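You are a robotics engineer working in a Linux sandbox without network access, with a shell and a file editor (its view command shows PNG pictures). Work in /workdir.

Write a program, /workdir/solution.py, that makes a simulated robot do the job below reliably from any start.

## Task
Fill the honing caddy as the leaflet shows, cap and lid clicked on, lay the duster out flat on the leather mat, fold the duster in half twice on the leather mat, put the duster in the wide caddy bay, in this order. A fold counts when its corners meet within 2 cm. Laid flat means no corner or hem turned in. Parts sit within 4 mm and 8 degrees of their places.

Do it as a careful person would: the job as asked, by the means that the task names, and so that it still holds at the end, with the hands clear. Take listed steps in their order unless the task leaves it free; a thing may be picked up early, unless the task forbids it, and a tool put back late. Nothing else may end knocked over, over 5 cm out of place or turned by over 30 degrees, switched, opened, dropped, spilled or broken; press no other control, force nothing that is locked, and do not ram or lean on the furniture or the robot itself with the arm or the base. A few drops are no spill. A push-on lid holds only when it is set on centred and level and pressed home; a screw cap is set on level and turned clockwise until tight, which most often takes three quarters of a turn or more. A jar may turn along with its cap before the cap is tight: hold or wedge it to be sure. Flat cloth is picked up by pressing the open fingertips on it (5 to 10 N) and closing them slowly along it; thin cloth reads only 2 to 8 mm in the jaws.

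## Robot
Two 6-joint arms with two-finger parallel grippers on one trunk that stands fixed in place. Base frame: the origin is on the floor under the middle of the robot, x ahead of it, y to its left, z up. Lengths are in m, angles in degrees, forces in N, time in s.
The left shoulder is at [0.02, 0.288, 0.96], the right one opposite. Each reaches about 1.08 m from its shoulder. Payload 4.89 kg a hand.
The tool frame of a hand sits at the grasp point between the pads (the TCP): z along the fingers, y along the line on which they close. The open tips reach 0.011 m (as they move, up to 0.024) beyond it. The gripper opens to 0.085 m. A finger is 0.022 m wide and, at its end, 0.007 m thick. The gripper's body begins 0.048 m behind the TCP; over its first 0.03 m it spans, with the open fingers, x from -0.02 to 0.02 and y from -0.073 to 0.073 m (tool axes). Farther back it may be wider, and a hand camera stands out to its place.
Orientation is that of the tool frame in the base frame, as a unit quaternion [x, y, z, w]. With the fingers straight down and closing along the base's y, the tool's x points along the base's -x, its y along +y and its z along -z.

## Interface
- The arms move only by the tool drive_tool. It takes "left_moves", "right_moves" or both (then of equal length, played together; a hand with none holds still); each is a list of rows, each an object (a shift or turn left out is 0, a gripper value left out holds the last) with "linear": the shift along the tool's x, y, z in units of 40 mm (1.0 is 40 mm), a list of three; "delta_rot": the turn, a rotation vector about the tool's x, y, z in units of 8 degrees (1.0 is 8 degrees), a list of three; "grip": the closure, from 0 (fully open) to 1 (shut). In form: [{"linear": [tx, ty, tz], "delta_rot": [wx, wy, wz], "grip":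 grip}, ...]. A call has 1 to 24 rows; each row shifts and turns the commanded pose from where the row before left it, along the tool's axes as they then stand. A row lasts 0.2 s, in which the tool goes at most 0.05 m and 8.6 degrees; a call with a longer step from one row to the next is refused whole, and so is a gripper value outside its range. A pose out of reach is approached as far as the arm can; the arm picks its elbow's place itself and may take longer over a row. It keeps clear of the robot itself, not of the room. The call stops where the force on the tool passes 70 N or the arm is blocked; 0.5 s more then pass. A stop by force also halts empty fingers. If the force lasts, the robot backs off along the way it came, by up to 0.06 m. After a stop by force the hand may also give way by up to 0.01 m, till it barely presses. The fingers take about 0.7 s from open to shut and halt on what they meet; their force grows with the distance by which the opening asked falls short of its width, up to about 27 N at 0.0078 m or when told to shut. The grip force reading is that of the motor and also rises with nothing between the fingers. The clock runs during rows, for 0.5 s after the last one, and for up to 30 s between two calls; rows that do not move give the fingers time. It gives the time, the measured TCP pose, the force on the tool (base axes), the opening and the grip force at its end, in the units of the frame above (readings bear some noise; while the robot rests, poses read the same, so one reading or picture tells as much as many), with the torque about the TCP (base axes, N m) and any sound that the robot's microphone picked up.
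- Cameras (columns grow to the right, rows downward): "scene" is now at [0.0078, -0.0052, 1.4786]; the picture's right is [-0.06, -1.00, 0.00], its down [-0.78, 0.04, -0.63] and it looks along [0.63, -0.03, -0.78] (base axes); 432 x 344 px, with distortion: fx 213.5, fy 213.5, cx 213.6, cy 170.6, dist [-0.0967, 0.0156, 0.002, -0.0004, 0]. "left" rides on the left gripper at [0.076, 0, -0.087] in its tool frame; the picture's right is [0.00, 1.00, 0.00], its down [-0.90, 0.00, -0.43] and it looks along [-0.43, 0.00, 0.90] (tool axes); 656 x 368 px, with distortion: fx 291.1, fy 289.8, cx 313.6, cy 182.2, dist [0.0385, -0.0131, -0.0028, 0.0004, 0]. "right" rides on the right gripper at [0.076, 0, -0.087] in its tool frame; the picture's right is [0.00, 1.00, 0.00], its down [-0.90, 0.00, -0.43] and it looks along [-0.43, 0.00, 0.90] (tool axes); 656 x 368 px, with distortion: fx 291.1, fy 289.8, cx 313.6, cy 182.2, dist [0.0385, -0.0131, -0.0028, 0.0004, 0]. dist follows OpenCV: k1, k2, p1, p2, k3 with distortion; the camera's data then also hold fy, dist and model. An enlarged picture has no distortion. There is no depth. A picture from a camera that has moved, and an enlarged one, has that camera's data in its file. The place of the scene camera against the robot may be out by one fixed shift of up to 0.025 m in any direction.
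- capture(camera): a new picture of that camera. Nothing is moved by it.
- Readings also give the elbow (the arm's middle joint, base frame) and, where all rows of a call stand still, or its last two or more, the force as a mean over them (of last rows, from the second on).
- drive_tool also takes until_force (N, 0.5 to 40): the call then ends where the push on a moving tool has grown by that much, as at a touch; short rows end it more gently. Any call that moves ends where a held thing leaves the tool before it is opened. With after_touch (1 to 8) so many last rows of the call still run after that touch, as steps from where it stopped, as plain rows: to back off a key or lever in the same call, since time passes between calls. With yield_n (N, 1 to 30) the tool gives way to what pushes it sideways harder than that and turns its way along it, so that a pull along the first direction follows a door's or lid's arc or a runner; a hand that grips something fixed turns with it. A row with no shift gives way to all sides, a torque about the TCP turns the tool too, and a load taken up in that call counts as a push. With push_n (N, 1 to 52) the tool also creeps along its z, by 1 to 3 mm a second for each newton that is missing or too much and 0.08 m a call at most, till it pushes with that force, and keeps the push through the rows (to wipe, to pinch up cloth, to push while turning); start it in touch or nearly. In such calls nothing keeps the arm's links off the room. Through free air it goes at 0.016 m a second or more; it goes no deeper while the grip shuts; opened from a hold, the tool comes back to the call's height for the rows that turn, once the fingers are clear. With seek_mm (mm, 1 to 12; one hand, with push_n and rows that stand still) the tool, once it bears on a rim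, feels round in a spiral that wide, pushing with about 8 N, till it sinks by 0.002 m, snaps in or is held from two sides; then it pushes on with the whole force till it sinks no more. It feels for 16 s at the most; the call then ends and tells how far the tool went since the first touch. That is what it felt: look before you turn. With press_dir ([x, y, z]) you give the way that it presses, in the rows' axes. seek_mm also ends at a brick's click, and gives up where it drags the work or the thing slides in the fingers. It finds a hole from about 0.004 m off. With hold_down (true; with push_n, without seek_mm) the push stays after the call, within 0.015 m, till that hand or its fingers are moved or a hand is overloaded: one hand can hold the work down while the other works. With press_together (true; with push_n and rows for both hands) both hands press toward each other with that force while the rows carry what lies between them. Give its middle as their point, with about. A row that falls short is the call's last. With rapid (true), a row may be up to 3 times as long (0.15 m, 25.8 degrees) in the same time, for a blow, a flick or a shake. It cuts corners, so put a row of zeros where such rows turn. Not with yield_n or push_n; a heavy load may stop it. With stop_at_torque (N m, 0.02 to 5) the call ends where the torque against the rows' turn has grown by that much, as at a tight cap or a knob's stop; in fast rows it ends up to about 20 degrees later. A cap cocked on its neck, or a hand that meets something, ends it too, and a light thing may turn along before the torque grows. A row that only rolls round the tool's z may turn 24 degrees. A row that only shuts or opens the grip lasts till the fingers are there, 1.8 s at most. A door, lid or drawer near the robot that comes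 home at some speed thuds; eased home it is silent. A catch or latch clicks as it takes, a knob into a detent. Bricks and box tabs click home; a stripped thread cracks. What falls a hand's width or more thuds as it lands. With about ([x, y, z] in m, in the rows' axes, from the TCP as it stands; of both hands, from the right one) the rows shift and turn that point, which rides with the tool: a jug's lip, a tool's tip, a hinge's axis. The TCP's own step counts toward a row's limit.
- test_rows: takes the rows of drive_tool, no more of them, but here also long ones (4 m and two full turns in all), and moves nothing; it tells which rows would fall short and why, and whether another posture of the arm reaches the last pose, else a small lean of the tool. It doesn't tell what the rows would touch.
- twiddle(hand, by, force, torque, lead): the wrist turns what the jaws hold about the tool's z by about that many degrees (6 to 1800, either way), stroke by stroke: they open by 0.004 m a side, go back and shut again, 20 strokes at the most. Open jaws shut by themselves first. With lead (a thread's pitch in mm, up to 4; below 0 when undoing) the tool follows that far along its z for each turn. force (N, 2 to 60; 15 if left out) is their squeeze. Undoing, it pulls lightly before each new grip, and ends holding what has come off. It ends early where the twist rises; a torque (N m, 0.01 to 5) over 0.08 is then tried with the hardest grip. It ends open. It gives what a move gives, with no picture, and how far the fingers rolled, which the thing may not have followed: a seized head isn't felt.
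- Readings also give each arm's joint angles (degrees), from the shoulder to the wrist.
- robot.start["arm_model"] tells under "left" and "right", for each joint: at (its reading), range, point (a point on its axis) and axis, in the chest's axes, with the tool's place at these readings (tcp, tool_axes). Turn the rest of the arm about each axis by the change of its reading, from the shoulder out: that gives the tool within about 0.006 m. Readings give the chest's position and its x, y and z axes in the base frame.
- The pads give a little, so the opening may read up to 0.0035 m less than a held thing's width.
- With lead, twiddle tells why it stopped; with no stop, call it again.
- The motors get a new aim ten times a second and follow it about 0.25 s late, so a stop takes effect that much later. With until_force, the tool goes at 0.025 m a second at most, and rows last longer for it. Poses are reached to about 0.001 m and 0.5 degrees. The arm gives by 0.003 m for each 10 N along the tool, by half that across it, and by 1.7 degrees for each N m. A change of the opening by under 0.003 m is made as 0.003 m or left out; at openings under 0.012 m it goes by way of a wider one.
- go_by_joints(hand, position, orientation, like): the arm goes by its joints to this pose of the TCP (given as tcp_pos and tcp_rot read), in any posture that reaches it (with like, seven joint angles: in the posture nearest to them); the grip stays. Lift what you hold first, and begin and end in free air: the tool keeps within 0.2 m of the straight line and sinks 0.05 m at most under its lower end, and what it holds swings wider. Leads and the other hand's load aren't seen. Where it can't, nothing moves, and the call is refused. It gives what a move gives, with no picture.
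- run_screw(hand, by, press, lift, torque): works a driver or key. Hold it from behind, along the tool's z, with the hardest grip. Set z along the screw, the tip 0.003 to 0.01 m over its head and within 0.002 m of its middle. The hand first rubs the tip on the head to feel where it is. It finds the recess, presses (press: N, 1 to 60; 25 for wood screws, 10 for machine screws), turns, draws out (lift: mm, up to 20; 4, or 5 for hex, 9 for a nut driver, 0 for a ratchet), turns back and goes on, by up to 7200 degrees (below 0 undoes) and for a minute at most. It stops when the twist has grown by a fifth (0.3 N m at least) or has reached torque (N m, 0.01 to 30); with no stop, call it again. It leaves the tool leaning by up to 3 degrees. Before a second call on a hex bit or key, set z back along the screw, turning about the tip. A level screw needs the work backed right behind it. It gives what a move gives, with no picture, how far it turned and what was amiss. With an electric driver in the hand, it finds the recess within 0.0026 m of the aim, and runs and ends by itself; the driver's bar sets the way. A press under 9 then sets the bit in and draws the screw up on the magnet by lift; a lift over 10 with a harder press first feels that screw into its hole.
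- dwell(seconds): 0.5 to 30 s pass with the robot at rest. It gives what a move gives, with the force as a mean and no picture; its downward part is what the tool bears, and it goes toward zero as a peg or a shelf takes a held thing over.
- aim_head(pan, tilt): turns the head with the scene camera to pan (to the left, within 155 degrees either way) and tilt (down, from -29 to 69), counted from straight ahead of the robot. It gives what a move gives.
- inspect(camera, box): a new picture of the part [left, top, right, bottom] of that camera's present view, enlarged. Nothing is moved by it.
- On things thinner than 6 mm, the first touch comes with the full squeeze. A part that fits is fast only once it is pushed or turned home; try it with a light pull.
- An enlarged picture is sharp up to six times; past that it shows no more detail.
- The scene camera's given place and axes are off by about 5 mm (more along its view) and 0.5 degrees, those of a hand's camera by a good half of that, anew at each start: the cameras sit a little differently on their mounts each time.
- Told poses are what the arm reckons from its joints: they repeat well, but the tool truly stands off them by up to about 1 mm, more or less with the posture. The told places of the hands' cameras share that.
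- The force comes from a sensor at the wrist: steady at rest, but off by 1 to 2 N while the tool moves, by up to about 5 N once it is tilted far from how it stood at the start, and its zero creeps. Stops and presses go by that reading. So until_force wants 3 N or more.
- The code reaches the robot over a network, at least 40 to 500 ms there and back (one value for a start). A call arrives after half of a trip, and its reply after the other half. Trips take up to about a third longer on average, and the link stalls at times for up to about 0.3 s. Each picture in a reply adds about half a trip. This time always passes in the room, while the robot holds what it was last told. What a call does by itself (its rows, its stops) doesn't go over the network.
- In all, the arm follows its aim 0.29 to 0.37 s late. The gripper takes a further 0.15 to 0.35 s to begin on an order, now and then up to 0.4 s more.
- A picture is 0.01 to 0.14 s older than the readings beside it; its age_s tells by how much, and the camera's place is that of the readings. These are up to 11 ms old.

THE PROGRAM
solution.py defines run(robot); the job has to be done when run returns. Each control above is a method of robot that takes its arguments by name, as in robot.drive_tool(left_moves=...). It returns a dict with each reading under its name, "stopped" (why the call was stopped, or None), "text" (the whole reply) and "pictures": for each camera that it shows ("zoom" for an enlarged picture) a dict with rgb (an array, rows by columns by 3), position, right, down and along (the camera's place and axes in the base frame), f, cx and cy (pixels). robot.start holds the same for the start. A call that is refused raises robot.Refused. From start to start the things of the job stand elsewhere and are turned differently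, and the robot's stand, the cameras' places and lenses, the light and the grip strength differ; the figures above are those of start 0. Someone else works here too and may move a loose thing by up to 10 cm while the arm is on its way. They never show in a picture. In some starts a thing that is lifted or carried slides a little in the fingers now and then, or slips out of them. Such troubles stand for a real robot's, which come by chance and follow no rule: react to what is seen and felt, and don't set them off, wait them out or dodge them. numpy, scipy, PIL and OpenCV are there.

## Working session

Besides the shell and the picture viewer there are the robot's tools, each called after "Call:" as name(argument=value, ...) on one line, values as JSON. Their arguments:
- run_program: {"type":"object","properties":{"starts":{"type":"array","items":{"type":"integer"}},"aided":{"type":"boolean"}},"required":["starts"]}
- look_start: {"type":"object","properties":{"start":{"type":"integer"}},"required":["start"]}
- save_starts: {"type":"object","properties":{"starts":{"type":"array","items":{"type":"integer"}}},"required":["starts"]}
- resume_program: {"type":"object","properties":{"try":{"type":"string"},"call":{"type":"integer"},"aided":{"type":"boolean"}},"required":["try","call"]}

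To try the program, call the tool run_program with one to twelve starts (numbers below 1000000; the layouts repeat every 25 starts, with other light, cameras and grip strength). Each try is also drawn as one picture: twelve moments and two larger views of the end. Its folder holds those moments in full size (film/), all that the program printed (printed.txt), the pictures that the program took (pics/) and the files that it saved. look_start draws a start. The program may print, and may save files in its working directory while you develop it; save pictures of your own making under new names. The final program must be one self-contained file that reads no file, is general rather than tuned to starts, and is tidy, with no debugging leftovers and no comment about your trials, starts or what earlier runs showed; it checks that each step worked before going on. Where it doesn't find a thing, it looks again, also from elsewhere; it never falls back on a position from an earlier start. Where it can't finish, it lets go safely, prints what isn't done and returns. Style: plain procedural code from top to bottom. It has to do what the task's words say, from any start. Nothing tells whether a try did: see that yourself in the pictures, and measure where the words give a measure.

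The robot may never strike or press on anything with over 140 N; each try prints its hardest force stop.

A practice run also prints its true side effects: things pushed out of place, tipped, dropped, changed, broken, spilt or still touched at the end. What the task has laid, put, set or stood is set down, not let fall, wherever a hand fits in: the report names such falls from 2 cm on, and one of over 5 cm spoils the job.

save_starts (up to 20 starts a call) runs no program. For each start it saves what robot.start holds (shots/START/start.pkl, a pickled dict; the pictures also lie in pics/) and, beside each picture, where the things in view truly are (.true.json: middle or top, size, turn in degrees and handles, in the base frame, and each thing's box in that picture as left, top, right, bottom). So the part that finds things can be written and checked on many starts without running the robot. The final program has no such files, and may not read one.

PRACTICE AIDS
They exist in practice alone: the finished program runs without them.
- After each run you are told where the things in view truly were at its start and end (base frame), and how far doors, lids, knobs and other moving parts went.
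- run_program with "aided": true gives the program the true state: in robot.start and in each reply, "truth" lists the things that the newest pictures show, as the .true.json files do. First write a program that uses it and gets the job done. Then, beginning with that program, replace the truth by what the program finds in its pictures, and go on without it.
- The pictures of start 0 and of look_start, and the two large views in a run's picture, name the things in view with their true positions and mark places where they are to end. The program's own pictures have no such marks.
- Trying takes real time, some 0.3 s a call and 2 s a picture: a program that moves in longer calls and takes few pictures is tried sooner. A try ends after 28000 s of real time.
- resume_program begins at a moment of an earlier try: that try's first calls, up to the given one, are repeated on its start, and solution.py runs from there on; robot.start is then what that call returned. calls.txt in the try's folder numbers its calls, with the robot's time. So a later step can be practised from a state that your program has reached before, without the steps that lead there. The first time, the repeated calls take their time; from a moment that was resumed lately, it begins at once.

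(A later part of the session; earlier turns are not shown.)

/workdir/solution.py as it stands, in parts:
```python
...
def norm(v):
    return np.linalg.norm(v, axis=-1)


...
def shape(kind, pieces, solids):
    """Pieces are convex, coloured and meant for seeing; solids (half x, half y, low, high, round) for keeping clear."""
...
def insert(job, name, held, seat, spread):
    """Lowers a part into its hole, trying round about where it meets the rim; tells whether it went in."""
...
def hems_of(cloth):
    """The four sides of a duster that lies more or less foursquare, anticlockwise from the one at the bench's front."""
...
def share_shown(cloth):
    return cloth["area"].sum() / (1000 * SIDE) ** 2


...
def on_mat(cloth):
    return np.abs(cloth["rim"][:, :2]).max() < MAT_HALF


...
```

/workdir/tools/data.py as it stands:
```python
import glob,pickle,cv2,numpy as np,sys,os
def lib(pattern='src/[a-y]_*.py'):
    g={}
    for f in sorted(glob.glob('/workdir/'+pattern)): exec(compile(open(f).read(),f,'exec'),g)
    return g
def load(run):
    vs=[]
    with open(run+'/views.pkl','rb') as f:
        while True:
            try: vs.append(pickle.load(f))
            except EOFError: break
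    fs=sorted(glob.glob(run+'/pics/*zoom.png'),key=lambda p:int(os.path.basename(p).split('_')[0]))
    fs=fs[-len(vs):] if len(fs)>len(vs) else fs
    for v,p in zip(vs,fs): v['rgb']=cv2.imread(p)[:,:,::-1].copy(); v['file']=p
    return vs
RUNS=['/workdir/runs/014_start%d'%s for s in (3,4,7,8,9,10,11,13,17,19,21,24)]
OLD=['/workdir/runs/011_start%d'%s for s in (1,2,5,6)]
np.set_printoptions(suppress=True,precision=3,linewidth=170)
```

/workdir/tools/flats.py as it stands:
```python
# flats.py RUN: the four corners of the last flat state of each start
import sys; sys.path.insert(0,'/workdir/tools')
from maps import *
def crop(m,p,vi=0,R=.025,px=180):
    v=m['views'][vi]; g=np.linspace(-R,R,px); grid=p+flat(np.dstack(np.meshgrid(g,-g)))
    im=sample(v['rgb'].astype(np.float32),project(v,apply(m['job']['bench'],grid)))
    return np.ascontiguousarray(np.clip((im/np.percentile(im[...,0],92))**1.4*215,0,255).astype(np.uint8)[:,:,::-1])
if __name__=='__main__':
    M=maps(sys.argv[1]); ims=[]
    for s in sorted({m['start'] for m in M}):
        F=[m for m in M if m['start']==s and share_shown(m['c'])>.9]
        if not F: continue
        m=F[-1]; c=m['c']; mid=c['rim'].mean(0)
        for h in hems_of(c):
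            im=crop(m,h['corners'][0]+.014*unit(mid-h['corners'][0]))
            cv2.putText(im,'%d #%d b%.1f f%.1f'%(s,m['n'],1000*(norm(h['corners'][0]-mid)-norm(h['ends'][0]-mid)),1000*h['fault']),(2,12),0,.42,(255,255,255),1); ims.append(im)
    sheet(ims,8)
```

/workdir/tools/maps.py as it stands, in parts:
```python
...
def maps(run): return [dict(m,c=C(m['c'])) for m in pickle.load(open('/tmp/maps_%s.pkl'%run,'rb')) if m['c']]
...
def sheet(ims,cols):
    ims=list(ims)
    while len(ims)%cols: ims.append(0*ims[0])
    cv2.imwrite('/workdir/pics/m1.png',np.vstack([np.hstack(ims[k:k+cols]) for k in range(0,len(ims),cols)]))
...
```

Call:
run_program(starts=[424,425,426,427,428,429,430,431,432,433,434,435])

```text
start 424: the program ran to its end; ended at 959 s after 531 calls; force stops 0; side effects: none; picture: runs/070_start424/film.png
truly, at the start (base frame, m): honing caddy middle [0.891, -0.177, 0.755], turned -45.0 degrees; coarse bench stone middle [0.772, -0.382, 0.761], turned -38.0 degrees; coarse slip stone middle [0.858, -0.448, 0.746], turned 0.0 degrees; medium bench stone middle [0.874, -0.373, 0.761], turned -48.0 degrees; medium slip stone middle [0.742, -0.237, 0.746], turned 0.0 degrees; fine bench stone middle [1.061, -0.439, 0.761], turned -137.0 degrees; fine slip stone middle [0.655, -0.069, 0.746], turned 0.0 degrees; brass wire brush middle [0.975, -0.409, 0.746], turned -110.0 degrees; honing oil bottle middle [1.124, -0.268, 0.79], turned 86.0 degrees; polishing paste pot middle [1.078, -0.335, 0.764], turned -68.0 degrees; nozzle cap middle [0.587, 0.044, 0.754], turned -137.0 degrees; paste pot lid middle [0.633, -0.164, 0.746], turned 160.0 degrees; duster middle [0.471, 0.027, 0.754], its own corners [[0.577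, -0.013, 0.753], [0.531, -0.035, 0.745], [0.385, 0.09, 0.741], [0.514, 0.121, 0.741]], 39% lying open; leather mat top [0.721, 0.163, 0.743], turned -45.0 degrees; wide caddy bay top [0.839, -0.125, 0.748], turned -45.0 degrees
truly, at the end (base frame, m): honing caddy middle [0.87, -0.193, 0.755], turned -56.0 degrees; coarse bench stone middle [0.904, -0.287, 0.769], turned -56.0 degrees; coarse slip stone middle [0.907, -0.218, 0.785], turned -56.0 degrees; medium bench stone middle [0.879, -0.305, 0.769], turned -56.0 degrees; medium slip stone middle [0.928, -0.249, 0.785], turned -56.0 degrees; fine bench stone middle [0.852, -0.322, 0.769], turned 124.0 degrees; fine slip stone middle [0.948, -0.28, 0.785], turned -56.0 degrees; brass wire brush middle [0.969, -0.31, 0.802], turned 34.0 degrees; honing oil bottle middle [0.96, -0.2, 0.798], turned -77.0 degrees; polishing paste pot middle [1.002, -0.26, 0.772], turned -97.0 degrees; nozzle cap middle [0.96, -0.2, 0.842], turned 60.0 degrees; paste pot lid middle [1.002, -0.26, 0.795], turned -159.0 degrees; duster middle [0.816, -0.129, 0.751], its own corners [[0.84, -0.055, 0.749], [0.846, -0.052, 0.749], [0.847, -0.054, 0.751], [0.843, -0.057, 0.749]], 27% lying open; leather mat top [0.721, 0.163, 0.743], turned -45.0 degrees; wide caddy bay top [0.829, -0.132, 0.748], turned -56.0 degrees
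Done.

start 425: the program ran to its end; ended at 929 s after 415 calls; force stops 0; side effects: none; picture: runs/070_start425/film.png
truly, at the start (base frame, m): honing caddy middle [0.845, -0.231, 0.755], turned -42.0 degrees; coarse bench stone middle [0.736, -0.326, 0.761], turned -47.0 degrees; coarse slip stone middle [0.796, -0.433, 0.746], turned 0.0 degrees; medium bench stone middle [0.613, -0.2, 0.761], turned -38.0 degrees; medium slip stone middle [0.698, -0.377, 0.746], turned -135.0 degrees; fine bench stone middle [0.939, -0.603, 0.761], turned -161.0 degrees; fine slip stone middle [0.623, -0.312, 0.746], turned -135.0 degrees; brass wire brush middle [0.87, -0.542, 0.746], turned -129.0 degrees; honing oil bottle middle [1.028, -0.412, 0.79], turned 98.0 degrees; polishing paste pot middle [1.102, -0.459, 0.764], turned 71.0 degrees; nozzle cap middle [0.577, -0.114, 0.754], turned -62.0 degrees; paste pot lid middle [0.487, -0.163, 0.746], turned 53.0 degrees; duster middle [0.421, -0.048, 0.754], its own corners [[0.529, -0.089, 0.749], [0.482, -0.117, 0.744], [0.306, -0.001, 0.741], [0.477, 0.046, 0.741]], 41% lying open; leather mat top [0.651, 0.092, 0.743], turned -45.0 degrees; wide caddy bay top [0.79, -0.182, 0.748], turned -42.0 degrees
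truly, at the end (base frame, m): honing caddy middle [0.845, -0.231, 0.755], turned -42.0 degrees; coarse bench stone middle [0.901, -0.314, 0.769], turned -42.0 degrees; coarse slip stone middle [0.887, -0.246, 0.785], turned -42.0 degrees; medium bench stone middle [0.88, -0.337, 0.769], turned -42.0 degrees; medium slip stone middle [0.914, -0.272, 0.785], turned -42.0 degrees; fine bench stone middle [0.859, -0.359, 0.769], turned 138.0 degrees; fine slip stone middle [0.942, -0.297, 0.785], turned -42.0 degrees; brass wire brush middle [0.969, -0.32, 0.802], turned 48.0 degrees; honing oil bottle middle [0.934, -0.215, 0.798], turned 151.0 degrees; polishing paste pot middle [0.988, -0.266, 0.772], turned 120.0 degrees; nozzle cap middle [0.934, -0.215, 0.842], turned -73.0 degrees; paste pot lid middle [0.988, -0.266, 0.795], turned -2.0 degrees; duster middle [0.779, -0.184, 0.752], its own corners [[0.78, -0.104, 0.749], [0.775, -0.103, 0.751], [0.773, -0.108, 0.759], [0.775, -0.107, 0.762]], 26% lying open; leather mat top [0.651, 0.092, 0.743], turned -45.0 degrees; wide caddy bay top [0.79, -0.182, 0.748], turned -42.0 degrees
Done.

start 426: the program ran to its end; ended at 664 s after 335 calls; force stops 0; side effects: none; picture: runs/070_start426/film.png
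truly, at the start (base frame, m): honing caddy middle [0.847, -0.293, 0.755], turned -45.0 degrees; coarse bench stone middle [0.66, -0.403, 0.761], turned -49.0 degrees; coarse slip stone middle [0.792, -0.518, 0.746], turned -135.0 degrees; medium bench stone middle [0.632, -0.27, 0.761], turned -45.0 degrees; medium slip stone middle [0.725, -0.421, 0.746], turned 0.0 degrees; fine bench stone middle [0.805, -0.439, 0.761], turned -49.0 degrees; fine slip stone middle [0.615, -0.158, 0.746], turned -135.0 degrees; brass wire brush middle [0.934, -0.537, 0.746], turned -150.0 degrees; honing oil bottle middle [1.053, -0.534, 0.79], turned -59.0 degrees; polishing paste pot middle [1.097, -0.364, 0.764], turned -114.0 degrees; nozzle cap middle [0.69, -0.329, 0.754], turned -67.0 degrees; paste pot lid middle [0.484, -0.183, 0.746], turned -130.0 degrees; duster middle [0.447, -0.09, 0.756], its own corners [[0.536, -0.123, 0.743], [0.486, -0.151, 0.741], [0.323, -0.041, 0.741], [0.515, 0.008, 0.744]], 40% lying open; leather mat top [0.686, 0.057, 0.743], turned -45.0 degrees; wide caddy bay top [0.795, -0.241, 0.748], turned -45.0 degrees
truly, at the end (base frame, m): honing caddy middle [0.847, -0.293, 0.755], turned -45.0 degrees; coarse bench stone middle [0.9, -0.378, 0.769], turned -44.0 degrees; coarse slip stone middle [0.888, -0.31, 0.785], turned -44.0 degrees; medium bench stone middle [0.878, -0.401, 0.769], turned -44.0 degrees; medium slip stone middle [0.915, -0.337, 0.785], turned -45.0 degrees; fine bench stone middle [0.855, -0.422, 0.769], turned -45.0 degrees; fine slip stone middle [0.941, -0.363, 0.785], turned -44.0 degrees; brass wire brush middle [0.968, -0.388, 0.802], turned 45.0 degrees; honing oil bottle middle [0.937, -0.283, 0.798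], turned -118.0 degrees; polishing paste pot middle [0.99, -0.333, 0.772], turned -91.0 degrees; nozzle cap middle [0.937, -0.283, 0.842], turned -64.0 degrees; paste pot lid middle [0.99, -0.333, 0.795], turned 132.0 degrees; duster middle [0.78, -0.243, 0.751], its own corners [[0.79, -0.165, 0.75], [0.79, -0.164, 0.756], [0.79, -0.168, 0.756], [0.79, -0.168, 0.749]], 26% lying open; leather mat top [0.686, 0.057, 0.743], turned -45.0 degrees; wide caddy bay top [0.795, -0.241, 0.748], turned -45.0 degrees
Done.

start 427: the program ran to its end; ended at 685 s after 364 calls; force stops 0; side effects: none; picture: runs/070_start427/film.png
truly, at the start (base frame, m): honing caddy middle [0.893, -0.218, 0.755], turned 134.0 degrees; coarse bench stone middle [0.785, -0.323, 0.761], turned -52.0 degrees; coarse slip stone middle [0.838, -0.468, 0.746], turned 0.0 degrees; medium bench stone middle [0.552, -0.223, 0.761], turned -42.0 degrees; medium slip stone middle [0.759, -0.384, 0.746], turned 0.0 degrees; fine bench stone middle [0.711, -0.392, 0.761], turned -48.0 degrees; fine slip stone middle [0.647, -0.116, 0.746], turned 45.0 degrees; brass wire brush middle [0.976, -0.434, 0.746], turned -125.0 degrees; honing oil bottle middle [1.073, -0.441, 0.79], turned 107.0 degrees; polishing paste pot middle [1.023, -0.535, 0.764], turned -127.0 degrees; nozzle cap middle [0.58, -0.086, 0.754], turned 7.0 degrees; paste pot lid middle [0.683, -0.234, 0.746], turned -64.0 degrees; duster middle [0.473, -0.036, 0.758], its own corners [[0.577, -0.062, 0.754], [0.516, -0.1, 0.75], [0.368, 0.012, 0.741], [0.538, 0.022, 0.741]], 35% lying open; leather mat top [0.686, 0.127, 0.743], turned -45.0 degrees; wide caddy bay top [0.944, -0.271, 0.748], turned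 134.0 degrees
truly, at the end (base frame, m): honing caddy middle [0.893, -0.218, 0.755], turned 134.0 degrees; coarse bench stone middle [0.841, -0.132, 0.769], turned -46.0 degrees; coarse slip stone middle [0.85, -0.2, 0.785], turned 44.0 degrees; medium bench stone middle [0.864, -0.111, 0.769], turned -46.0 degrees; medium slip stone middle [0.825, -0.173, 0.785], turned 45.0 degrees; fine bench stone middle [0.886, -0.088, 0.769], turned -45.0 degrees; fine slip stone middle [0.8, -0.146, 0.785], turned 45.0 degrees; brass wire brush middle [0.773, -0.122, 0.802], turned -46.0 degrees; honing oil bottle middle [0.803, -0.227, 0.798], turned 151.0 degrees; polishing paste pot middle [0.752, -0.175, 0.772], turned -98.0 degrees; nozzle cap middle [0.803, -0.227, 0.842], turned 65.0 degrees; paste pot lid middle [0.752, -0.175, 0.795], turned -74.0 degrees; duster middle [0.945, -0.261, 0.752], its own corners [[1.026, -0.262, 0.75], [1.023, -0.261, 0.751], [1.024, -0.266, 0.749], [1.024, -0.257, 0.749]], 27% lying open; leather mat top [0.686, 0.127, 0.743], turned -45.0 degrees; wide caddy bay top [0.944, -0.271, 0.748], turned 134.0 degrees
Done.

start 428: the program ran to its end; ended at 1464 s after 724 calls; force stops 0; side effects: none; picture: runs/070_start428/film.png
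truly, at the start (base frame, m): honing caddy middle [0.903, -0.193, 0.755], turned -47.0 degrees; coarse bench stone middle [0.779, -0.276, 0.761], turned -46.0 degrees; coarse slip stone middle [0.855, -0.391, 0.746], turned 0.0 degrees; medium bench stone middle [0.69, -0.197, 0.761], turned -41.0 degrees; medium slip stone middle [0.752, -0.324, 0.746], turned -135.0 degrees; fine bench stone middle [0.873, -0.358, 0.761], turned -46.0 degrees; fine slip stone middle [0.663, -0.233, 0.746], turned 0.0 degrees; brass wire brush middle [0.96, -0.434, 0.746], turned -139.0 degrees; honing oil bottle middle [1.024, -0.452, 0.79], turned 156.0 degrees; polishing paste pot middle [1.1, -0.368, 0.764], turned -112.0 degrees; nozzle cap middle [0.669, -0.046, 0.754], turned -24.0 degrees; paste pot lid middle [0.584, -0.115, 0.746], turned -23.0 degrees; duster middle [0.492, 0.023, 0.754], its own corners [[0.6, -0.018, 0.749], [0.553, -0.046, 0.744], [0.377, 0.07, 0.741], [0.547, 0.117, 0.741]], 41% lying open; leather mat top [0.721, 0.162, 0.743], turned -45.0 degrees; wide caddy bay top [0.853, -0.139, 0.748], turned -47.0 degrees
truly, at the end (base frame, m): honing caddy middle [0.882, -0.209, 0.755], turned -58.0 degrees; coarse bench stone middle [0.913, -0.304, 0.769], turned -58.0 degrees; coarse slip stone middle [0.918, -0.236, 0.785], turned -57.0 degrees; medium bench stone middle [0.887, -0.32, 0.769], turned -58.0 degrees; medium slip stone middle [0.939, -0.267, 0.785], turned -58.0 degrees; fine bench stone middle [0.859, -0.336, 0.769], turned -58.0 degrees; fine slip stone middle [0.958, -0.299, 0.785], turned 32.0 degrees; brass wire brush middle [0.978, -0.329, 0.802], turned 32.0 degrees; honing oil bottle middle [0.973, -0.219, 0.798], turned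 -167.0 degrees; polishing paste pot middle [1.011, -0.281, 0.772], turned -78.0 degrees; nozzle cap middle [0.973, -0.219, 0.842], turned -44.0 degrees; paste pot lid middle [1.011, -0.281, 0.795], turned -4.0 degrees; duster middle [0.828, -0.144, 0.753], its own corners [[0.854, -0.073, 0.761], [0.856, -0.072, 0.753], [0.849, -0.066, 0.757], [0.853, -0.067, 0.749]], 26% lying open; leather mat top [0.721, 0.162, 0.743], turned -45.0 degrees; wide caddy bay top [0.843, -0.147, 0.748], turned -58.0 degrees
Done.

start 429: the program ran to its end; ended at 753 s after 373 calls; force stops 0; side effects: none; picture: runs/070_start429/film.png
truly, at the start (base frame, m): honing caddy middle [0.825, -0.261, 0.755], turned -42.0 degrees; coarse bench stone middle [0.746, -0.381, 0.761], turned -38.0 degrees; coarse slip stone middle [0.807, -0.495, 0.746], turned -135.0 degrees; medium bench stone middle [0.622, -0.268, 0.761], turned -38.0 degrees; medium slip stone middle [0.707, -0.426, 0.746], turned 0.0 degrees; fine bench stone middle [1.006, -0.477, 0.761], turned -74.0 degrees; fine slip stone middle [0.564, -0.292, 0.746], turned -135.0 degrees; brass wire brush middle [0.905, -0.528, 0.746], turned -145.0 degrees; honing oil bottle middle [1.024, -0.37, 0.79], turned -45.0 degrees; polishing paste pot middle [1.096, -0.403, 0.764], turned -76.0 degrees; nozzle cap middle [0.583, -0.111, 0.754], turned -167.0 degrees; paste pot lid middle [0.495, -0.175, 0.746], turned -115.0 degrees; duster middle [0.407, -0.077, 0.755], its own corners [[0.514, -0.102, 0.752], [0.467, -0.132, 0.746], [0.295, -0.036, 0.741], [0.454, 0.014, 0.741]], 39% lying open; leather mat top [0.651, 0.092, 0.743], turned -45.0 degrees; wide caddy bay top [0.771, -0.211, 0.748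], turned -42.0 degrees
truly, at the end (base frame, m): honing caddy middle [0.825, -0.261, 0.755], turned -42.0 degrees; coarse bench stone middle [0.88, -0.344, 0.769], turned -43.0 degrees; coarse slip stone middle [0.867, -0.277, 0.785], turned -42.0 degrees; medium bench stone middle [0.86, -0.367, 0.769], turned -42.0 degrees; medium slip stone middle [0.895, -0.301, 0.785], turned -43.0 degrees; fine bench stone middle [0.838, -0.389, 0.769], turned -42.0 degrees; fine slip stone middle [0.922, -0.327, 0.785], turned -43.0 degrees; brass wire brush middle [0.949, -0.352, 0.802], turned 48.0 degrees; honing oil bottle middle [0.915, -0.247, 0.798], turned -2.0 degrees; polishing paste pot middle [0.969, -0.297, 0.772], turned -42.0 degrees; nozzle cap middle [0.915, -0.247, 0.842], turned 178.0 degrees; paste pot lid middle [0.969, -0.297, 0.795], turned -31.0 degrees; duster middle [0.763, -0.21, 0.752], its own corners [[0.772, -0.132, 0.751], [0.775, -0.131, 0.751], [0.778, -0.133, 0.749], [0.776, -0.132, 0.75]], 26% lying open; leather mat top [0.651, 0.092, 0.743], turned -45.0 degrees; wide caddy bay top [0.771, -0.211, 0.748], turned -42.0 degrees
Done.

start 430: the program ran to its end; ended at 719 s after 398 calls; force stops 0; side effects: none; picture: runs/070_start430/film.png
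truly, at the start (base frame, m): honing caddy middle [0.891, -0.177, 0.755], turned -45.0 degrees; coarse bench stone middle [0.6, -0.198, 0.761], turned -45.0 degrees; coarse slip stone middle [0.853, -0.433, 0.746], turned -135.0 degrees; medium bench stone middle [0.735, -0.227, 0.761], turned -35.0 degrees; medium slip stone middle [0.747, -0.297, 0.746], turned -135.0 degrees; fine bench stone middle [0.855, -0.341, 0.761], turned 148.0 degrees; fine slip stone middle [0.667, -0.216, 0.746], turned 0.0 degrees; brass wire brush middle [0.987, -0.439, 0.746], turned -137.0 degrees; honing oil bottle middle [1.122, -0.276, 0.79], turned 79.0 degrees; polishing paste pot middle [1.053, -0.34, 0.764], turned 85.0 degrees; nozzle cap middle [0.64, -0.042, 0.754], turned 143.0 degrees; paste pot lid middle [0.579, -0.082, 0.746], turned 148.0 degrees; duster middle [0.474, 0.017, 0.757], its own corners [[0.582, -0.002, 0.752], [0.532, -0.042, 0.741], [0.353, 0.046, 0.741], [0.514, 0.104, 0.741]], 35% lying open; leather mat top [0.721, 0.162, 0.743], turned -45.0 degrees; wide caddy bay top [0.839, -0.125, 0.748], turned -45.0 degrees
truly, at the end (base frame, m): honing caddy middle [0.871, -0.193, 0.755], turned -56.0 degrees; coarse bench stone middle [0.905, -0.288, 0.769], turned -56.0 degrees; coarse slip stone middle [0.909, -0.219, 0.785], turned -57.0 degrees; medium bench stone middle [0.879, -0.305, 0.769], turned -56.0 degrees; medium slip stone middle [0.929, -0.251, 0.785], turned -57.0 degrees; fine bench stone middle [0.852, -0.321, 0.769], turned 123.0 degrees; fine slip stone middle [0.948, -0.281, 0.785], turned -56.0 degrees; brass wire brush middle [0.97, -0.311, 0.802], turned 34.0 degrees; honing oil bottle middle [0.962, -0.201, 0.798], turned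 -159.0 degrees; polishing paste pot middle [1.002, -0.262, 0.772], turned 85.0 degrees; nozzle cap middle [0.962, -0.201, 0.842], turned 124.0 degrees; paste pot lid middle [1.002, -0.262, 0.795], turned 110.0 degrees; duster middle [0.815, -0.13, 0.751], its own corners [[0.836, -0.054, 0.752], [0.834, -0.052, 0.753], [0.834, -0.056, 0.754], [0.838, -0.054, 0.752]], 26% lying open; leather mat top [0.721, 0.162, 0.743], turned -45.0 degrees; wide caddy bay top [0.83, -0.132, 0.748], turned -56.0 degrees
Done.

start 431: the program ran to its end; ended at 724 s after 380 calls; force stops 0; side effects: none; picture: runs/070_start431/film.png
truly, at the start (base frame, m): honing caddy middle [0.94, -0.266, 0.755], turned -42.0 degrees; coarse bench stone middle [0.849, -0.389, 0.761], turned -62.0 degrees; coarse slip stone middle [0.885, -0.526, 0.746], turned 0.0 degrees; medium bench stone middle [0.744, -0.276, 0.761], turned -53.0 degrees; medium slip stone middle [0.776, -0.383, 0.746], turned 0.0 degrees; fine bench stone middle [0.935, -0.498, 0.761], turned -47.0 degrees; fine slip stone middle [0.701, -0.308, 0.746], turned 0.0 degrees; brass wire brush middle [0.988, -0.559, 0.746], turned -131.0 degrees; honing oil bottle middle [1.109, -0.476, 0.79], turned -30.0 degrees; polishing paste pot middle [1.033, -0.595, 0.764], turned 10.0 degrees; nozzle cap middle [0.637, -0.275, 0.754], turned 168.0 degrees; paste pot lid middle [0.649, -0.204, 0.746], turned -51.0 degrees; duster middle [0.521, -0.101, 0.753], its own corners [[0.63, -0.142, 0.75], [0.582, -0.171, 0.741], [0.42, -0.059, 0.741], [0.558, 0.022, 0.741]], 46% lying open; leather mat top [0.757, 0.056, 0.743], turned -45.0 degrees; wide caddy bay top [0.885, -0.216, 0.748], turned -42.0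 degrees
truly, at the end (base frame, m): honing caddy middle [0.907, -0.288, 0.755], turned -59.0 degrees; coarse bench stone middle [0.938, -0.384, 0.769], turned -58.0 degrees; coarse slip stone middle [0.944, -0.315, 0.785], turned -58.0 degrees; medium bench stone middle [0.911, -0.399, 0.769], turned -58.0 degrees; medium slip stone middle [0.964, -0.347, 0.785], turned -59.0 degrees; fine bench stone middle [0.884, -0.415, 0.769], turned -59.0 degrees; fine slip stone middle [0.983, -0.378, 0.785], turned 32.0 degrees; brass wire brush middle [1.002, -0.41, 0.802], turned 33.0 degrees; honing oil bottle middle [0.998, -0.299, 0.798], turned 1.0 degrees; polishing paste pot middle [1.036, -0.363, 0.772], turned 75.0 degrees; nozzle cap middle [0.998, -0.299, 0.842], turned 171.0 degrees; paste pot lid middle [1.036, -0.363, 0.795], turned 14.0 degrees; duster middle [0.854, -0.223, 0.751], its own corners [[0.878, -0.148, 0.749], [0.88, -0.147, 0.75], [0.878, -0.151, 0.752], [0.879, -0.148, 0.749]], 27% lying open; leather mat top [0.757, 0.056, 0.743], turned -45.0 degrees; wide caddy bay top [0.869, -0.225, 0.748], turned -59.0 degrees
Done.

start 432: the program ran to its end; ended at 926 s after 478 calls; force stops 0; side effects: none; picture: runs/070_start432/film.png
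truly, at the start (base frame, m): honing caddy middle [0.82, -0.248, 0.755], turned -45.0 degrees; coarse bench stone middle [0.715, -0.364, 0.761], turned 139.0 degrees; coarse slip stone middle [0.827, -0.453, 0.746], turned 0.0 degrees; medium bench stone middle [0.625, -0.253, 0.761], turned -45.0 degrees; medium slip stone middle [0.675, -0.413, 0.746], turned 0.0 degrees; fine bench stone middle [1.03, -0.47, 0.761], turned -110.0 degrees; fine slip stone middle [0.581, -0.275, 0.746], turned -135.0 degrees; brass wire brush middle [0.964, -0.428, 0.746], turned -114.0 degrees; honing oil bottle middle [0.928, -0.566, 0.79], turned 1.0 degrees; polishing paste pot middle [1.078, -0.358, 0.764], turned 71.0 degrees; nozzle cap middle [0.489, -0.133, 0.754], turned 66.0 degrees; paste pot lid middle [0.564, -0.153, 0.746], turned -6.0 degrees; duster middle [0.391, -0.041, 0.755], its own corners [[0.502, -0.069, 0.749], [0.451, -0.095, 0.743], [0.271, -0.013, 0.741], [0.428, 0.066, 0.741]], 42% lying open; leather mat top [0.651, 0.092, 0.743], turned -45.0 degrees; wide caddy bay top [0.768, -0.196, 0.748], turned -45.0 degrees
truly, at the end (base frame, m): honing caddy middle [0.82, -0.248, 0.755], turned -45.0 degrees; coarse bench stone middle [0.872, -0.334, 0.769], turned 135.0 degrees; coarse slip stone middle [0.861, -0.266, 0.785], turned -45.0 degrees; medium bench stone middle [0.85, -0.356, 0.769], turned -45.0 degrees; medium slip stone middle [0.888, -0.293, 0.785], turned -45.0 degrees; fine bench stone middle [0.827, -0.377, 0.769], turned -45.0 degrees; fine slip stone middle [0.913, -0.318, 0.785], turned -45.0 degrees; brass wire brush middle [0.94, -0.344, 0.802], turned 45.0 degrees; honing oil bottle middle [0.911, -0.237, 0.798], turned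 66.0 degrees; polishing paste pot middle [0.962, -0.289, 0.772], turned -20.0 degrees; nozzle cap middle [0.911, -0.237, 0.842], turned 118.0 degrees; paste pot lid middle [0.962, -0.289, 0.795], turned 18.0 degrees; duster middle [0.755, -0.193, 0.753], its own corners [[0.766, -0.115, 0.75], [0.768, -0.115, 0.751], [0.771, -0.12, 0.749], [0.769, -0.114, 0.75]], 26% lying open; leather mat top [0.651, 0.092, 0.743], turned -45.0 degrees; wide caddy bay top [0.768, -0.196, 0.748], turned -45.0 degrees
Done.

start 433: the program ran to its end; ended at 591 s after 334 calls; force stops 0; side effects: none; picture: runs/070_start433/film.png
truly, at the start (base frame, m): honing caddy middle [0.818, -0.239, 0.755], turned -45.0 degrees; coarse bench stone middle [0.735, -0.383, 0.761], turned -43.0 degrees; coarse slip stone middle [0.831, -0.477, 0.746], turned 0.0 degrees; medium bench stone middle [0.576, -0.134, 0.761], turned -111.0 degrees; medium slip stone middle [0.701, -0.431, 0.746], turned 45.0 degrees; fine bench stone middle [0.784, -0.54, 0.761], turned -48.0 degrees; fine slip stone middle [0.625, -0.261, 0.746], turned 0.0 degrees; brass wire brush middle [0.948, -0.444, 0.746], turned -134.0 degrees; honing oil bottle middle [1.019, -0.524, 0.79], turned 46.0 degrees; polishing paste pot middle [1.087, -0.441, 0.764], turned -119.0 degrees; nozzle cap middle [0.675, -0.309, 0.754], turned -111.0 degrees; paste pot lid middle [0.535, -0.237, 0.746], turned 152.0 degrees; duster middle [0.387, -0.039, 0.754], its own corners [[0.498, -0.07, 0.752], [0.438, -0.119, 0.741], [0.253, -0.055, 0.729], [0.415, 0.081, 0.741]], 45% lying open; leather mat top [0.651, 0.092, 0.743], turned -45.0 degrees; wide caddy bay top [0.766, -0.188, 0.748], turned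 -45.0 degrees
truly, at the end (base frame, m): honing caddy middle [0.818, -0.239, 0.755], turned -45.0 degrees; coarse bench stone middle [0.871, -0.325, 0.769], turned -45.0 degrees; coarse slip stone middle [0.859, -0.258, 0.785], turned -45.0 degrees; medium bench stone middle [0.848, -0.347, 0.769], turned 136.0 degrees; medium slip stone middle [0.886, -0.284, 0.785], turned -45.0 degrees; fine bench stone middle [0.826, -0.369, 0.769], turned -45.0 degrees; fine slip stone middle [0.912, -0.308, 0.785], turned -45.0 degrees; brass wire brush middle [0.938, -0.336, 0.802], turned 45.0 degrees; honing oil bottle middle [0.909, -0.228, 0.798], turned 100.0 degrees; polishing paste pot middle [0.961, -0.28, 0.772], turned -178.0 degrees; nozzle cap middle [0.909, -0.228, 0.842], turned -110.0 degrees; paste pot lid middle [0.961, -0.28, 0.795], turned -164.0 degrees; duster middle [0.756, -0.188, 0.751], its own corners [[0.767, -0.112, 0.751], [0.767, -0.108, 0.753], [0.774, -0.11, 0.749], [0.773, -0.109, 0.75]], 26% lying open; leather mat top [0.651, 0.092, 0.743], turned -45.0 degrees; wide caddy bay top [0.766, -0.188, 0.748], turned -45.0 degrees
Done.

start 434: the program ran to its end; ended at 830 s after 428 calls; force stops 0; side effects: none; picture: runs/070_start434/film.png
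truly, at the start (base frame, m): honing caddy middle [0.888, -0.176, 0.755], turned -44.0 degrees; coarse bench stone middle [0.791, -0.298, 0.761], turned -46.0 degrees; coarse slip stone middle [0.889, -0.381, 0.746], turned 0.0 degrees; medium bench stone middle [0.698, -0.178, 0.761], turned -51.0 degrees; medium slip stone middle [0.765, -0.32, 0.746], turned 0.0 degrees; fine bench stone middle [0.833, -0.446, 0.761], turned -52.0 degrees; fine slip stone middle [0.624, -0.195, 0.746], turned 0.0 degrees; brass wire brush middle [1.023, -0.418, 0.746], turned -139.0 degrees; honing oil bottle middle [1.13, -0.387, 0.79], turned 33.0 degrees; polishing paste pot middle [1.067, -0.471, 0.764], turned -176.0 degrees; nozzle cap middle [0.634, -0.04, 0.754], turned -16.0 degrees; paste pot lid middle [0.606, -0.097, 0.746], turned -143.0 degrees; duster middle [0.466, 0.028, 0.755], its own corners [[0.573, 0.006, 0.75], [0.531, -0.033, 0.743], [0.359, 0.069, 0.741], [0.514, 0.134, 0.741]], 43% lying open; leather mat top [0.721, 0.162, 0.743], turned -45.0 degrees; wide caddy bay top [0.836, -0.125, 0.748], turned -44.0 degrees
truly, at the end (base frame, m): honing caddy middle [0.867, -0.194, 0.755], turned -56.0 degrees; coarse bench stone middle [0.902, -0.288, 0.769], turned -56.0 degrees; coarse slip stone middle [0.905, -0.219, 0.785], turned -56.0 degrees; medium bench stone middle [0.876, -0.305, 0.769], turned -56.0 degrees; medium slip stone middle [0.925, -0.251, 0.785], turned -56.0 degrees; fine bench stone middle [0.849, -0.322, 0.769], turned -56.0 degrees; fine slip stone middle [0.947, -0.28, 0.785], turned -56.0 degrees; brass wire brush middle [0.967, -0.311, 0.802], turned 34.0 degrees; honing oil bottle middle [0.958, -0.201, 0.798], turned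 2.0 degrees; polishing paste pot middle [0.999, -0.262, 0.772], turned -149.0 degrees; nozzle cap middle [0.958, -0.201, 0.842], turned -28.0 degrees; paste pot lid middle [0.999, -0.262, 0.795], turned -114.0 degrees; duster middle [0.813, -0.13, 0.751], its own corners [[0.834, -0.055, 0.751], [0.835, -0.053, 0.751], [0.84, -0.055, 0.749], [0.838, -0.054, 0.75]], 26% lying open; leather mat top [0.721, 0.162, 0.743], turned -45.0 degrees; wide caddy bay top [0.826, -0.133, 0.748], turned -56.0 degrees
Done.

start 435: the program ran to its end; ended at 679 s after 389 calls; force stops 0; side effects: none; picture: runs/070_start435/film.png
truly, at the start (base frame, m): honing caddy middle [0.912, -0.152, 0.755], turned -48.0 degrees; coarse bench stone middle [0.754, -0.349, 0.761], turned 136.0 degrees; coarse slip stone middle [0.862, -0.406, 0.746], turned 0.0 degrees; medium bench stone middle [0.694, -0.152, 0.761], turned -38.0 degrees; medium slip stone middle [0.746, -0.277, 0.746], turned -135.0 degrees; fine bench stone middle [0.85, -0.306, 0.761], turned -54.0 degrees; fine slip stone middle [0.648, -0.177, 0.746], turned -135.0 degrees; brass wire brush middle [0.972, -0.424, 0.746], turned -128.0 degrees; honing oil bottle middle [1.111, -0.344, 0.79], turned -124.0 degrees; polishing paste pot middle [0.997, -0.515, 0.764], turned -168.0 degrees; nozzle cap middle [0.691, -0.227, 0.754], turned 119.0 degrees; paste pot lid middle [0.605, -0.086, 0.746], turned 0.0 degrees; duster middle [0.47, 0.04, 0.755], its own corners [[0.567, -0.025, 0.754], [0.504, -0.042, 0.75], [0.339, 0.075, 0.741], [0.518, 0.16, 0.744]], 47% lying open; leather mat top [0.721, 0.162, 0.743], turned -45.0 degrees; wide caddy bay top [0.863, -0.097, 0.748], turned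 -48.0 degrees
truly, at the end (base frame, m): honing caddy middle [0.881, -0.175, 0.755], turned -65.0 degrees; coarse bench stone middle [0.9, -0.274, 0.769], turned 115.0 degrees; coarse slip stone middle [0.914, -0.207, 0.785], turned -64.0 degrees; medium bench stone middle [0.873, -0.287, 0.769], turned -65.0 degrees; medium slip stone middle [0.93, -0.24, 0.785], turned 26.0 degrees; fine bench stone middle [0.844, -0.299, 0.769], turned -65.0 degrees; fine slip stone middle [0.946, -0.273, 0.785], turned 26.0 degrees; brass wire brush middle [0.962, -0.306, 0.802], turned 25.0 degrees; honing oil bottle middle [0.969, -0.196, 0.798], turned -107.0 degrees; polishing paste pot middle [1.001, -0.263, 0.772], turned -136.0 degrees; nozzle cap middle [0.969, -0.196, 0.842], turned 119.0 degrees; paste pot lid middle [1.001, -0.263, 0.795], turned 45.0 degrees; duster middle [0.834, -0.105, 0.751], its own corners [[0.861, -0.031, 0.749], [0.869, -0.029, 0.753], [0.866, -0.035, 0.757], [0.863, -0.032, 0.749]], 27% lying open; leather mat top [0.721, 0.162, 0.743], turned -45.0 degrees; wide caddy bay top [0.849, -0.109, 0.748], turned -65.0 degrees
Done.
```

```bash
cd /workdir && export OMP_NUM_THREADS=1; python - <<'EOF'
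import numpy as np
from scipy.spatial.distance import pdist
# caddy start | caddy end | parts | duster corners (mm)
D={424:"891 -177 -45|870 -193 -56|904 -287 907 -218 879 -305 928 -249 852 -322 948 -280 969 -310 960 -200 1002 -260|840 -55 749 846 -52 749 847 -54 751 843 -57 749",
425:"845 -231 -42|845 -231 -42|901 -314 887 -246 880 -337 914 -272 859 -359 942 -297 969 -320 934 -215 988 -266|780 -104 749 775 -103 751 773 -108 759 775 -107 762",
426:"847 -293 -45|847 -293 -45|900 -378 888 -310 878 -401 915 -337 855 -422 941 -363 968 -388 937 -283 990 -333|790 -165 750 790 -164 756 790 -168 756 790 -168 749",
427:"893 -218 134|893 -218 134|841 -132 850 -200 864 -111 825 -173 886 -88 800 -146 773 -122 803 -227 752 -175|1026 -262 750 1023 -261 751 1024 -266 749 1024 -257 749",
428:"903 -193 -47|882 -209 -58|913 -304 918 -236 887 -320 939 -267 859 -336 958 -299 978 -329 973 -219 1011 -281|854 -73 761 856 -72 753 849 -66 757 853 -67 749",
429:"825 -261 -42|825 -261 -42|880 -344 867 -277 860 -367 895 -301 838 -389 922 -327 949 -352 915 -247 969 -297|772 -132 751 775 -131 751 778 -133 749 776 -132 750",
430:"891 -177 -45|871 -193 -56|905 -288 909 -219 879 -305 929 -251 852 -321 948 -281 970 -311 962 -201 1002 -262|836 -54 752 834 -52 753 834 -56 754 838 -54 752",
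431:"940 -266 -42|907 -288 -59|938 -384 944 -315 911 -399 964 -347 884 -415 983 -378 1002 -410 998 -299 1036 -363|878 -148 749 880 -147 750 878 -151 752 879 -148 749",
432:"820 -248 -45|820 -248 -45|872 -334 861 -266 850 -356 888 -293 827 -377 913 -318 940 -344 911 -237 962 -289|766 -115 750 768 -115 751 771 -120 749 769 -114 750",
433:"818 -239 -45|818 -239 -45|871 -325 859 -258 848 -347 886 -284 826 -369 912 -308 938 -336 909 -228 961 -280|767 -112 751 767 -108 753 774 -110 749 773 -109 750",
434:"888 -176 -44|867 -194 -56|902 -288 905 -219 876 -305 925 -251 849 -322 947 -280 967 -311 958 -201 999 -262|834 -55 751 835 -53 751 840 -55 749 838 -54 750",
435:"912 -152 -48|881 -175 -65|900 -274 914 -207 873 -287 930 -240 844 -299 946 -273 962 -306 969 -196 1001 -263|861 -31 749 869 -29 753 866 -35 757 863 -32 749"}
S=np.array([(97.4,-24.1),(42.5,16.9),(97.4,-55.1),(79.5,16.9),(97.4,-86.1),(116.5,16.9),(153.5,16.9),(56.8,70.8),(130.3,70.8)])
for s,t in D.items():
    c0,c,p,k=(np.array(x.split(),float) for x in t.split('|')); a=np.radians(c[2]); R=np.array([[np.cos(a),-np.sin(a)],[np.sin(a),np.cos(a)]])
    print(s,'worst part %.1f mm'%np.linalg.norm((p.reshape(-1,2)-c[:2])@R-S,axis=1).max(),' corners %.1f mm'%pdist(k.reshape(4,3)).max(),' caddy moved %.0f mm %.0f deg'%(np.linalg.norm((c-c0)[:2]),c0[2]-c[2]))
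EOF
python tools/cmaps.py 070 && python tools/flats.py 070 && cp pics/m1.png pics/m2.png && python - <<'EOF'
import sys; sys.path.insert(0,'tools')
from maps import *
M=maps('070'); ims=[]; h,w=108,187
for s in range(424,436):
    A=[m for m in M if m['start']==s]; sh=lambda m:share_shown(m['c'])
    picks=[[m for m in A if sh(m)>.9],[m for m in A if .42<sh(m)<.6],[m for m in A if sh(m)<.33 and on_mat(m['c'])],A]
    for P in picks:
        t=np.zeros((h,w,3),np.uint8)
        if P:
            m=P[-1]; im=m['views'][0]['rgb'][...,::-1]; z=min(w/im.shape[1],h/im.shape[0]); im=cv2.resize(im,None,fx=z,fy=z,interpolation=cv2.INTER_AREA)[:h,:w]
            t[:im.shape[0],:im.shape[1]]=np.clip(im*(220/np.percentile(im,99)),0,255); cv2.putText(t,'%d %d'%(s,m['n']),(2,11),0,.4,(0,0,255),1)
        ims.append(t)
sheet(ims,8)
EOF
cmp solution.py runs/070_start435/solution.py && echo same
```

```text
424 worst part 1.5 mm  corners 7.3 mm  caddy moved 26 mm 11 deg
425 worst part 1.8 mm  corners 14.2 mm  caddy moved 0 mm 0 deg
426 worst part 2.2 mm  corners 8.1 mm  caddy moved 0 mm 0 deg
427 worst part 2.9 mm  corners 9.0 mm  caddy moved 0 mm 0 deg
428 worst part 2.0 mm  corners 13.5 mm  caddy moved 26 mm 11 deg
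429 worst part 2.1 mm  corners 6.4 mm  caddy moved 0 mm 0 deg
430 worst part 2.3 mm  corners 4.9 mm  caddy moved 26 mm 11 deg
431 worst part 1.9 mm  corners 4.9 mm  caddy moved 40 mm 17 deg
432 worst part 1.4 mm  corners 7.1 mm  caddy moved 0 mm 0 deg
433 worst part 1.5 mm  corners 8.3 mm  caddy moved 0 mm 0 deg
434 worst part 1.4 mm  corners 6.3 mm  caddy moved 28 mm 12 deg
435 worst part 1.3 mm  corners 10.2 mm  caddy moved 39 mm 17 deg
same
```

View /workdir/pics/m2.png

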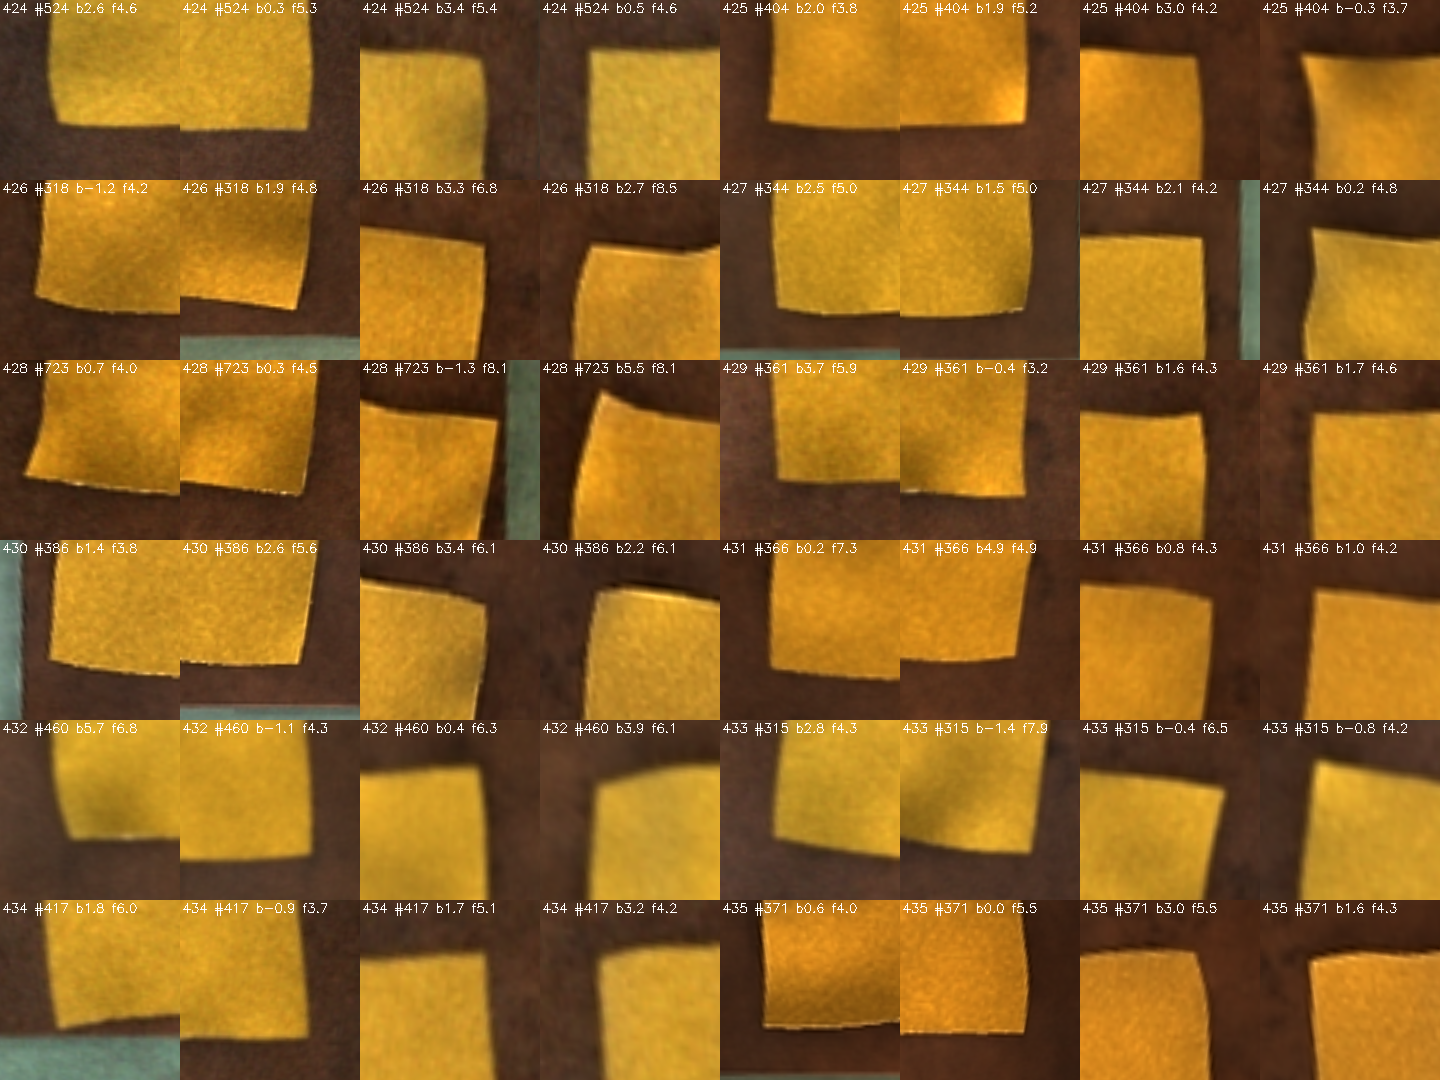

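View /workdir/pics/m1.png

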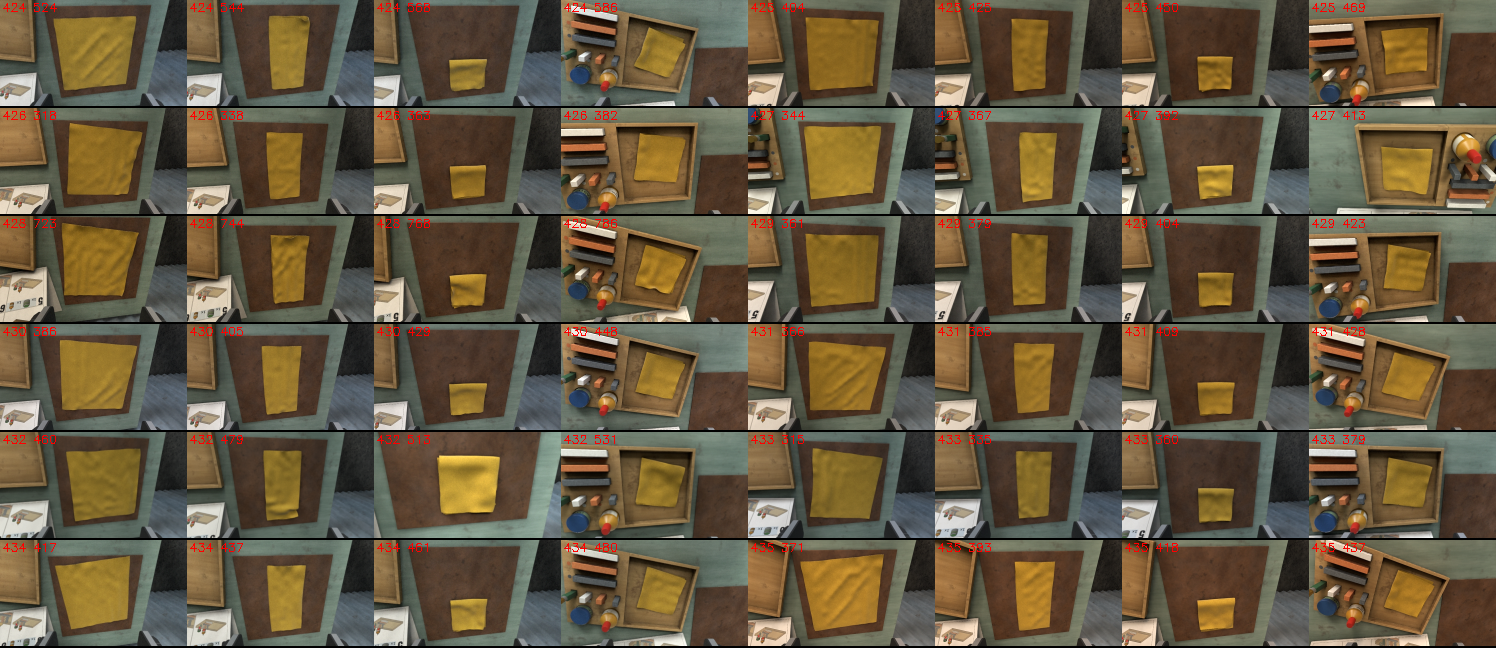

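```bash
cd /workdir && export OMP_NUM_THREADS=1; python - <<'EOF'
import sys; sys.path.insert(0,'tools')
from flats import *
ims=[]
for m in maps('070'):
    if (m['start'],m['n']) in ((432,479),(424,544)):
        h=hems_of(m['c'])[2 if m['start']==432 else 0]
        for vi in (0,1):
            im=crop(m,h['corners'].mean(0)-.03*h['outward'],vi,.075,375)
            cv2.line(im,(10,360),(60,360),(255,255,255),2); cv2.putText(im,'%d  bar = 20 mm'%m['start'],(8,350),0,.45,(255,255,255),1); ims.append(im)
sheet(ims,4)
EOF
grep -n "#" solution.py | grep -v -- "-----" | cut -c1-170; grep -n -i -w "trial\|trials\|debug\|todo\|seed\|layout\|layouts\|runs\?" solution.py | cut -c1-110 | head; grep -c "^class " solution.py
```

```text
402:# Ranges of hue, depth of colour and brightness, all counted from the bench's own paint.
504:# Where each part belongs, in the leaflet's order: what takes it, and the place of its foot there.
524:# The workplace, from the middle of the mat: along the bench, toward the wall, up (m).
1155:        # A sheen may give its handle the bench's colour.
1408:# The inner plies of the second fold come out long; a duster with one diagonal longer by this much makes up for that.
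1528:    # A tip that is turned in leaves its corner short and broad.
2055:# What the duster is to become, step by step: the move that leads there, the check of it, and the height of its outline then.
827:    """The mat lies square on the bench, which runs from it toward this bearing."""
1507:        runs, hems = zip(*[straight_run(rim[(k + way * np.arange(245)) % len(rim)]) for way in (-1, 1)])
1512:        found.append({"tip": tip, "inward": inward, "hems": hems, "runs": runs, "angle": wide[k], "at": k
1772:    holds = [(cost + 1.5 * (corner["runs"][side] < 0.06), tip + 0.06 * hem + (1 - 2 * side) * inset * lef
2087:def run(robot):
0
```

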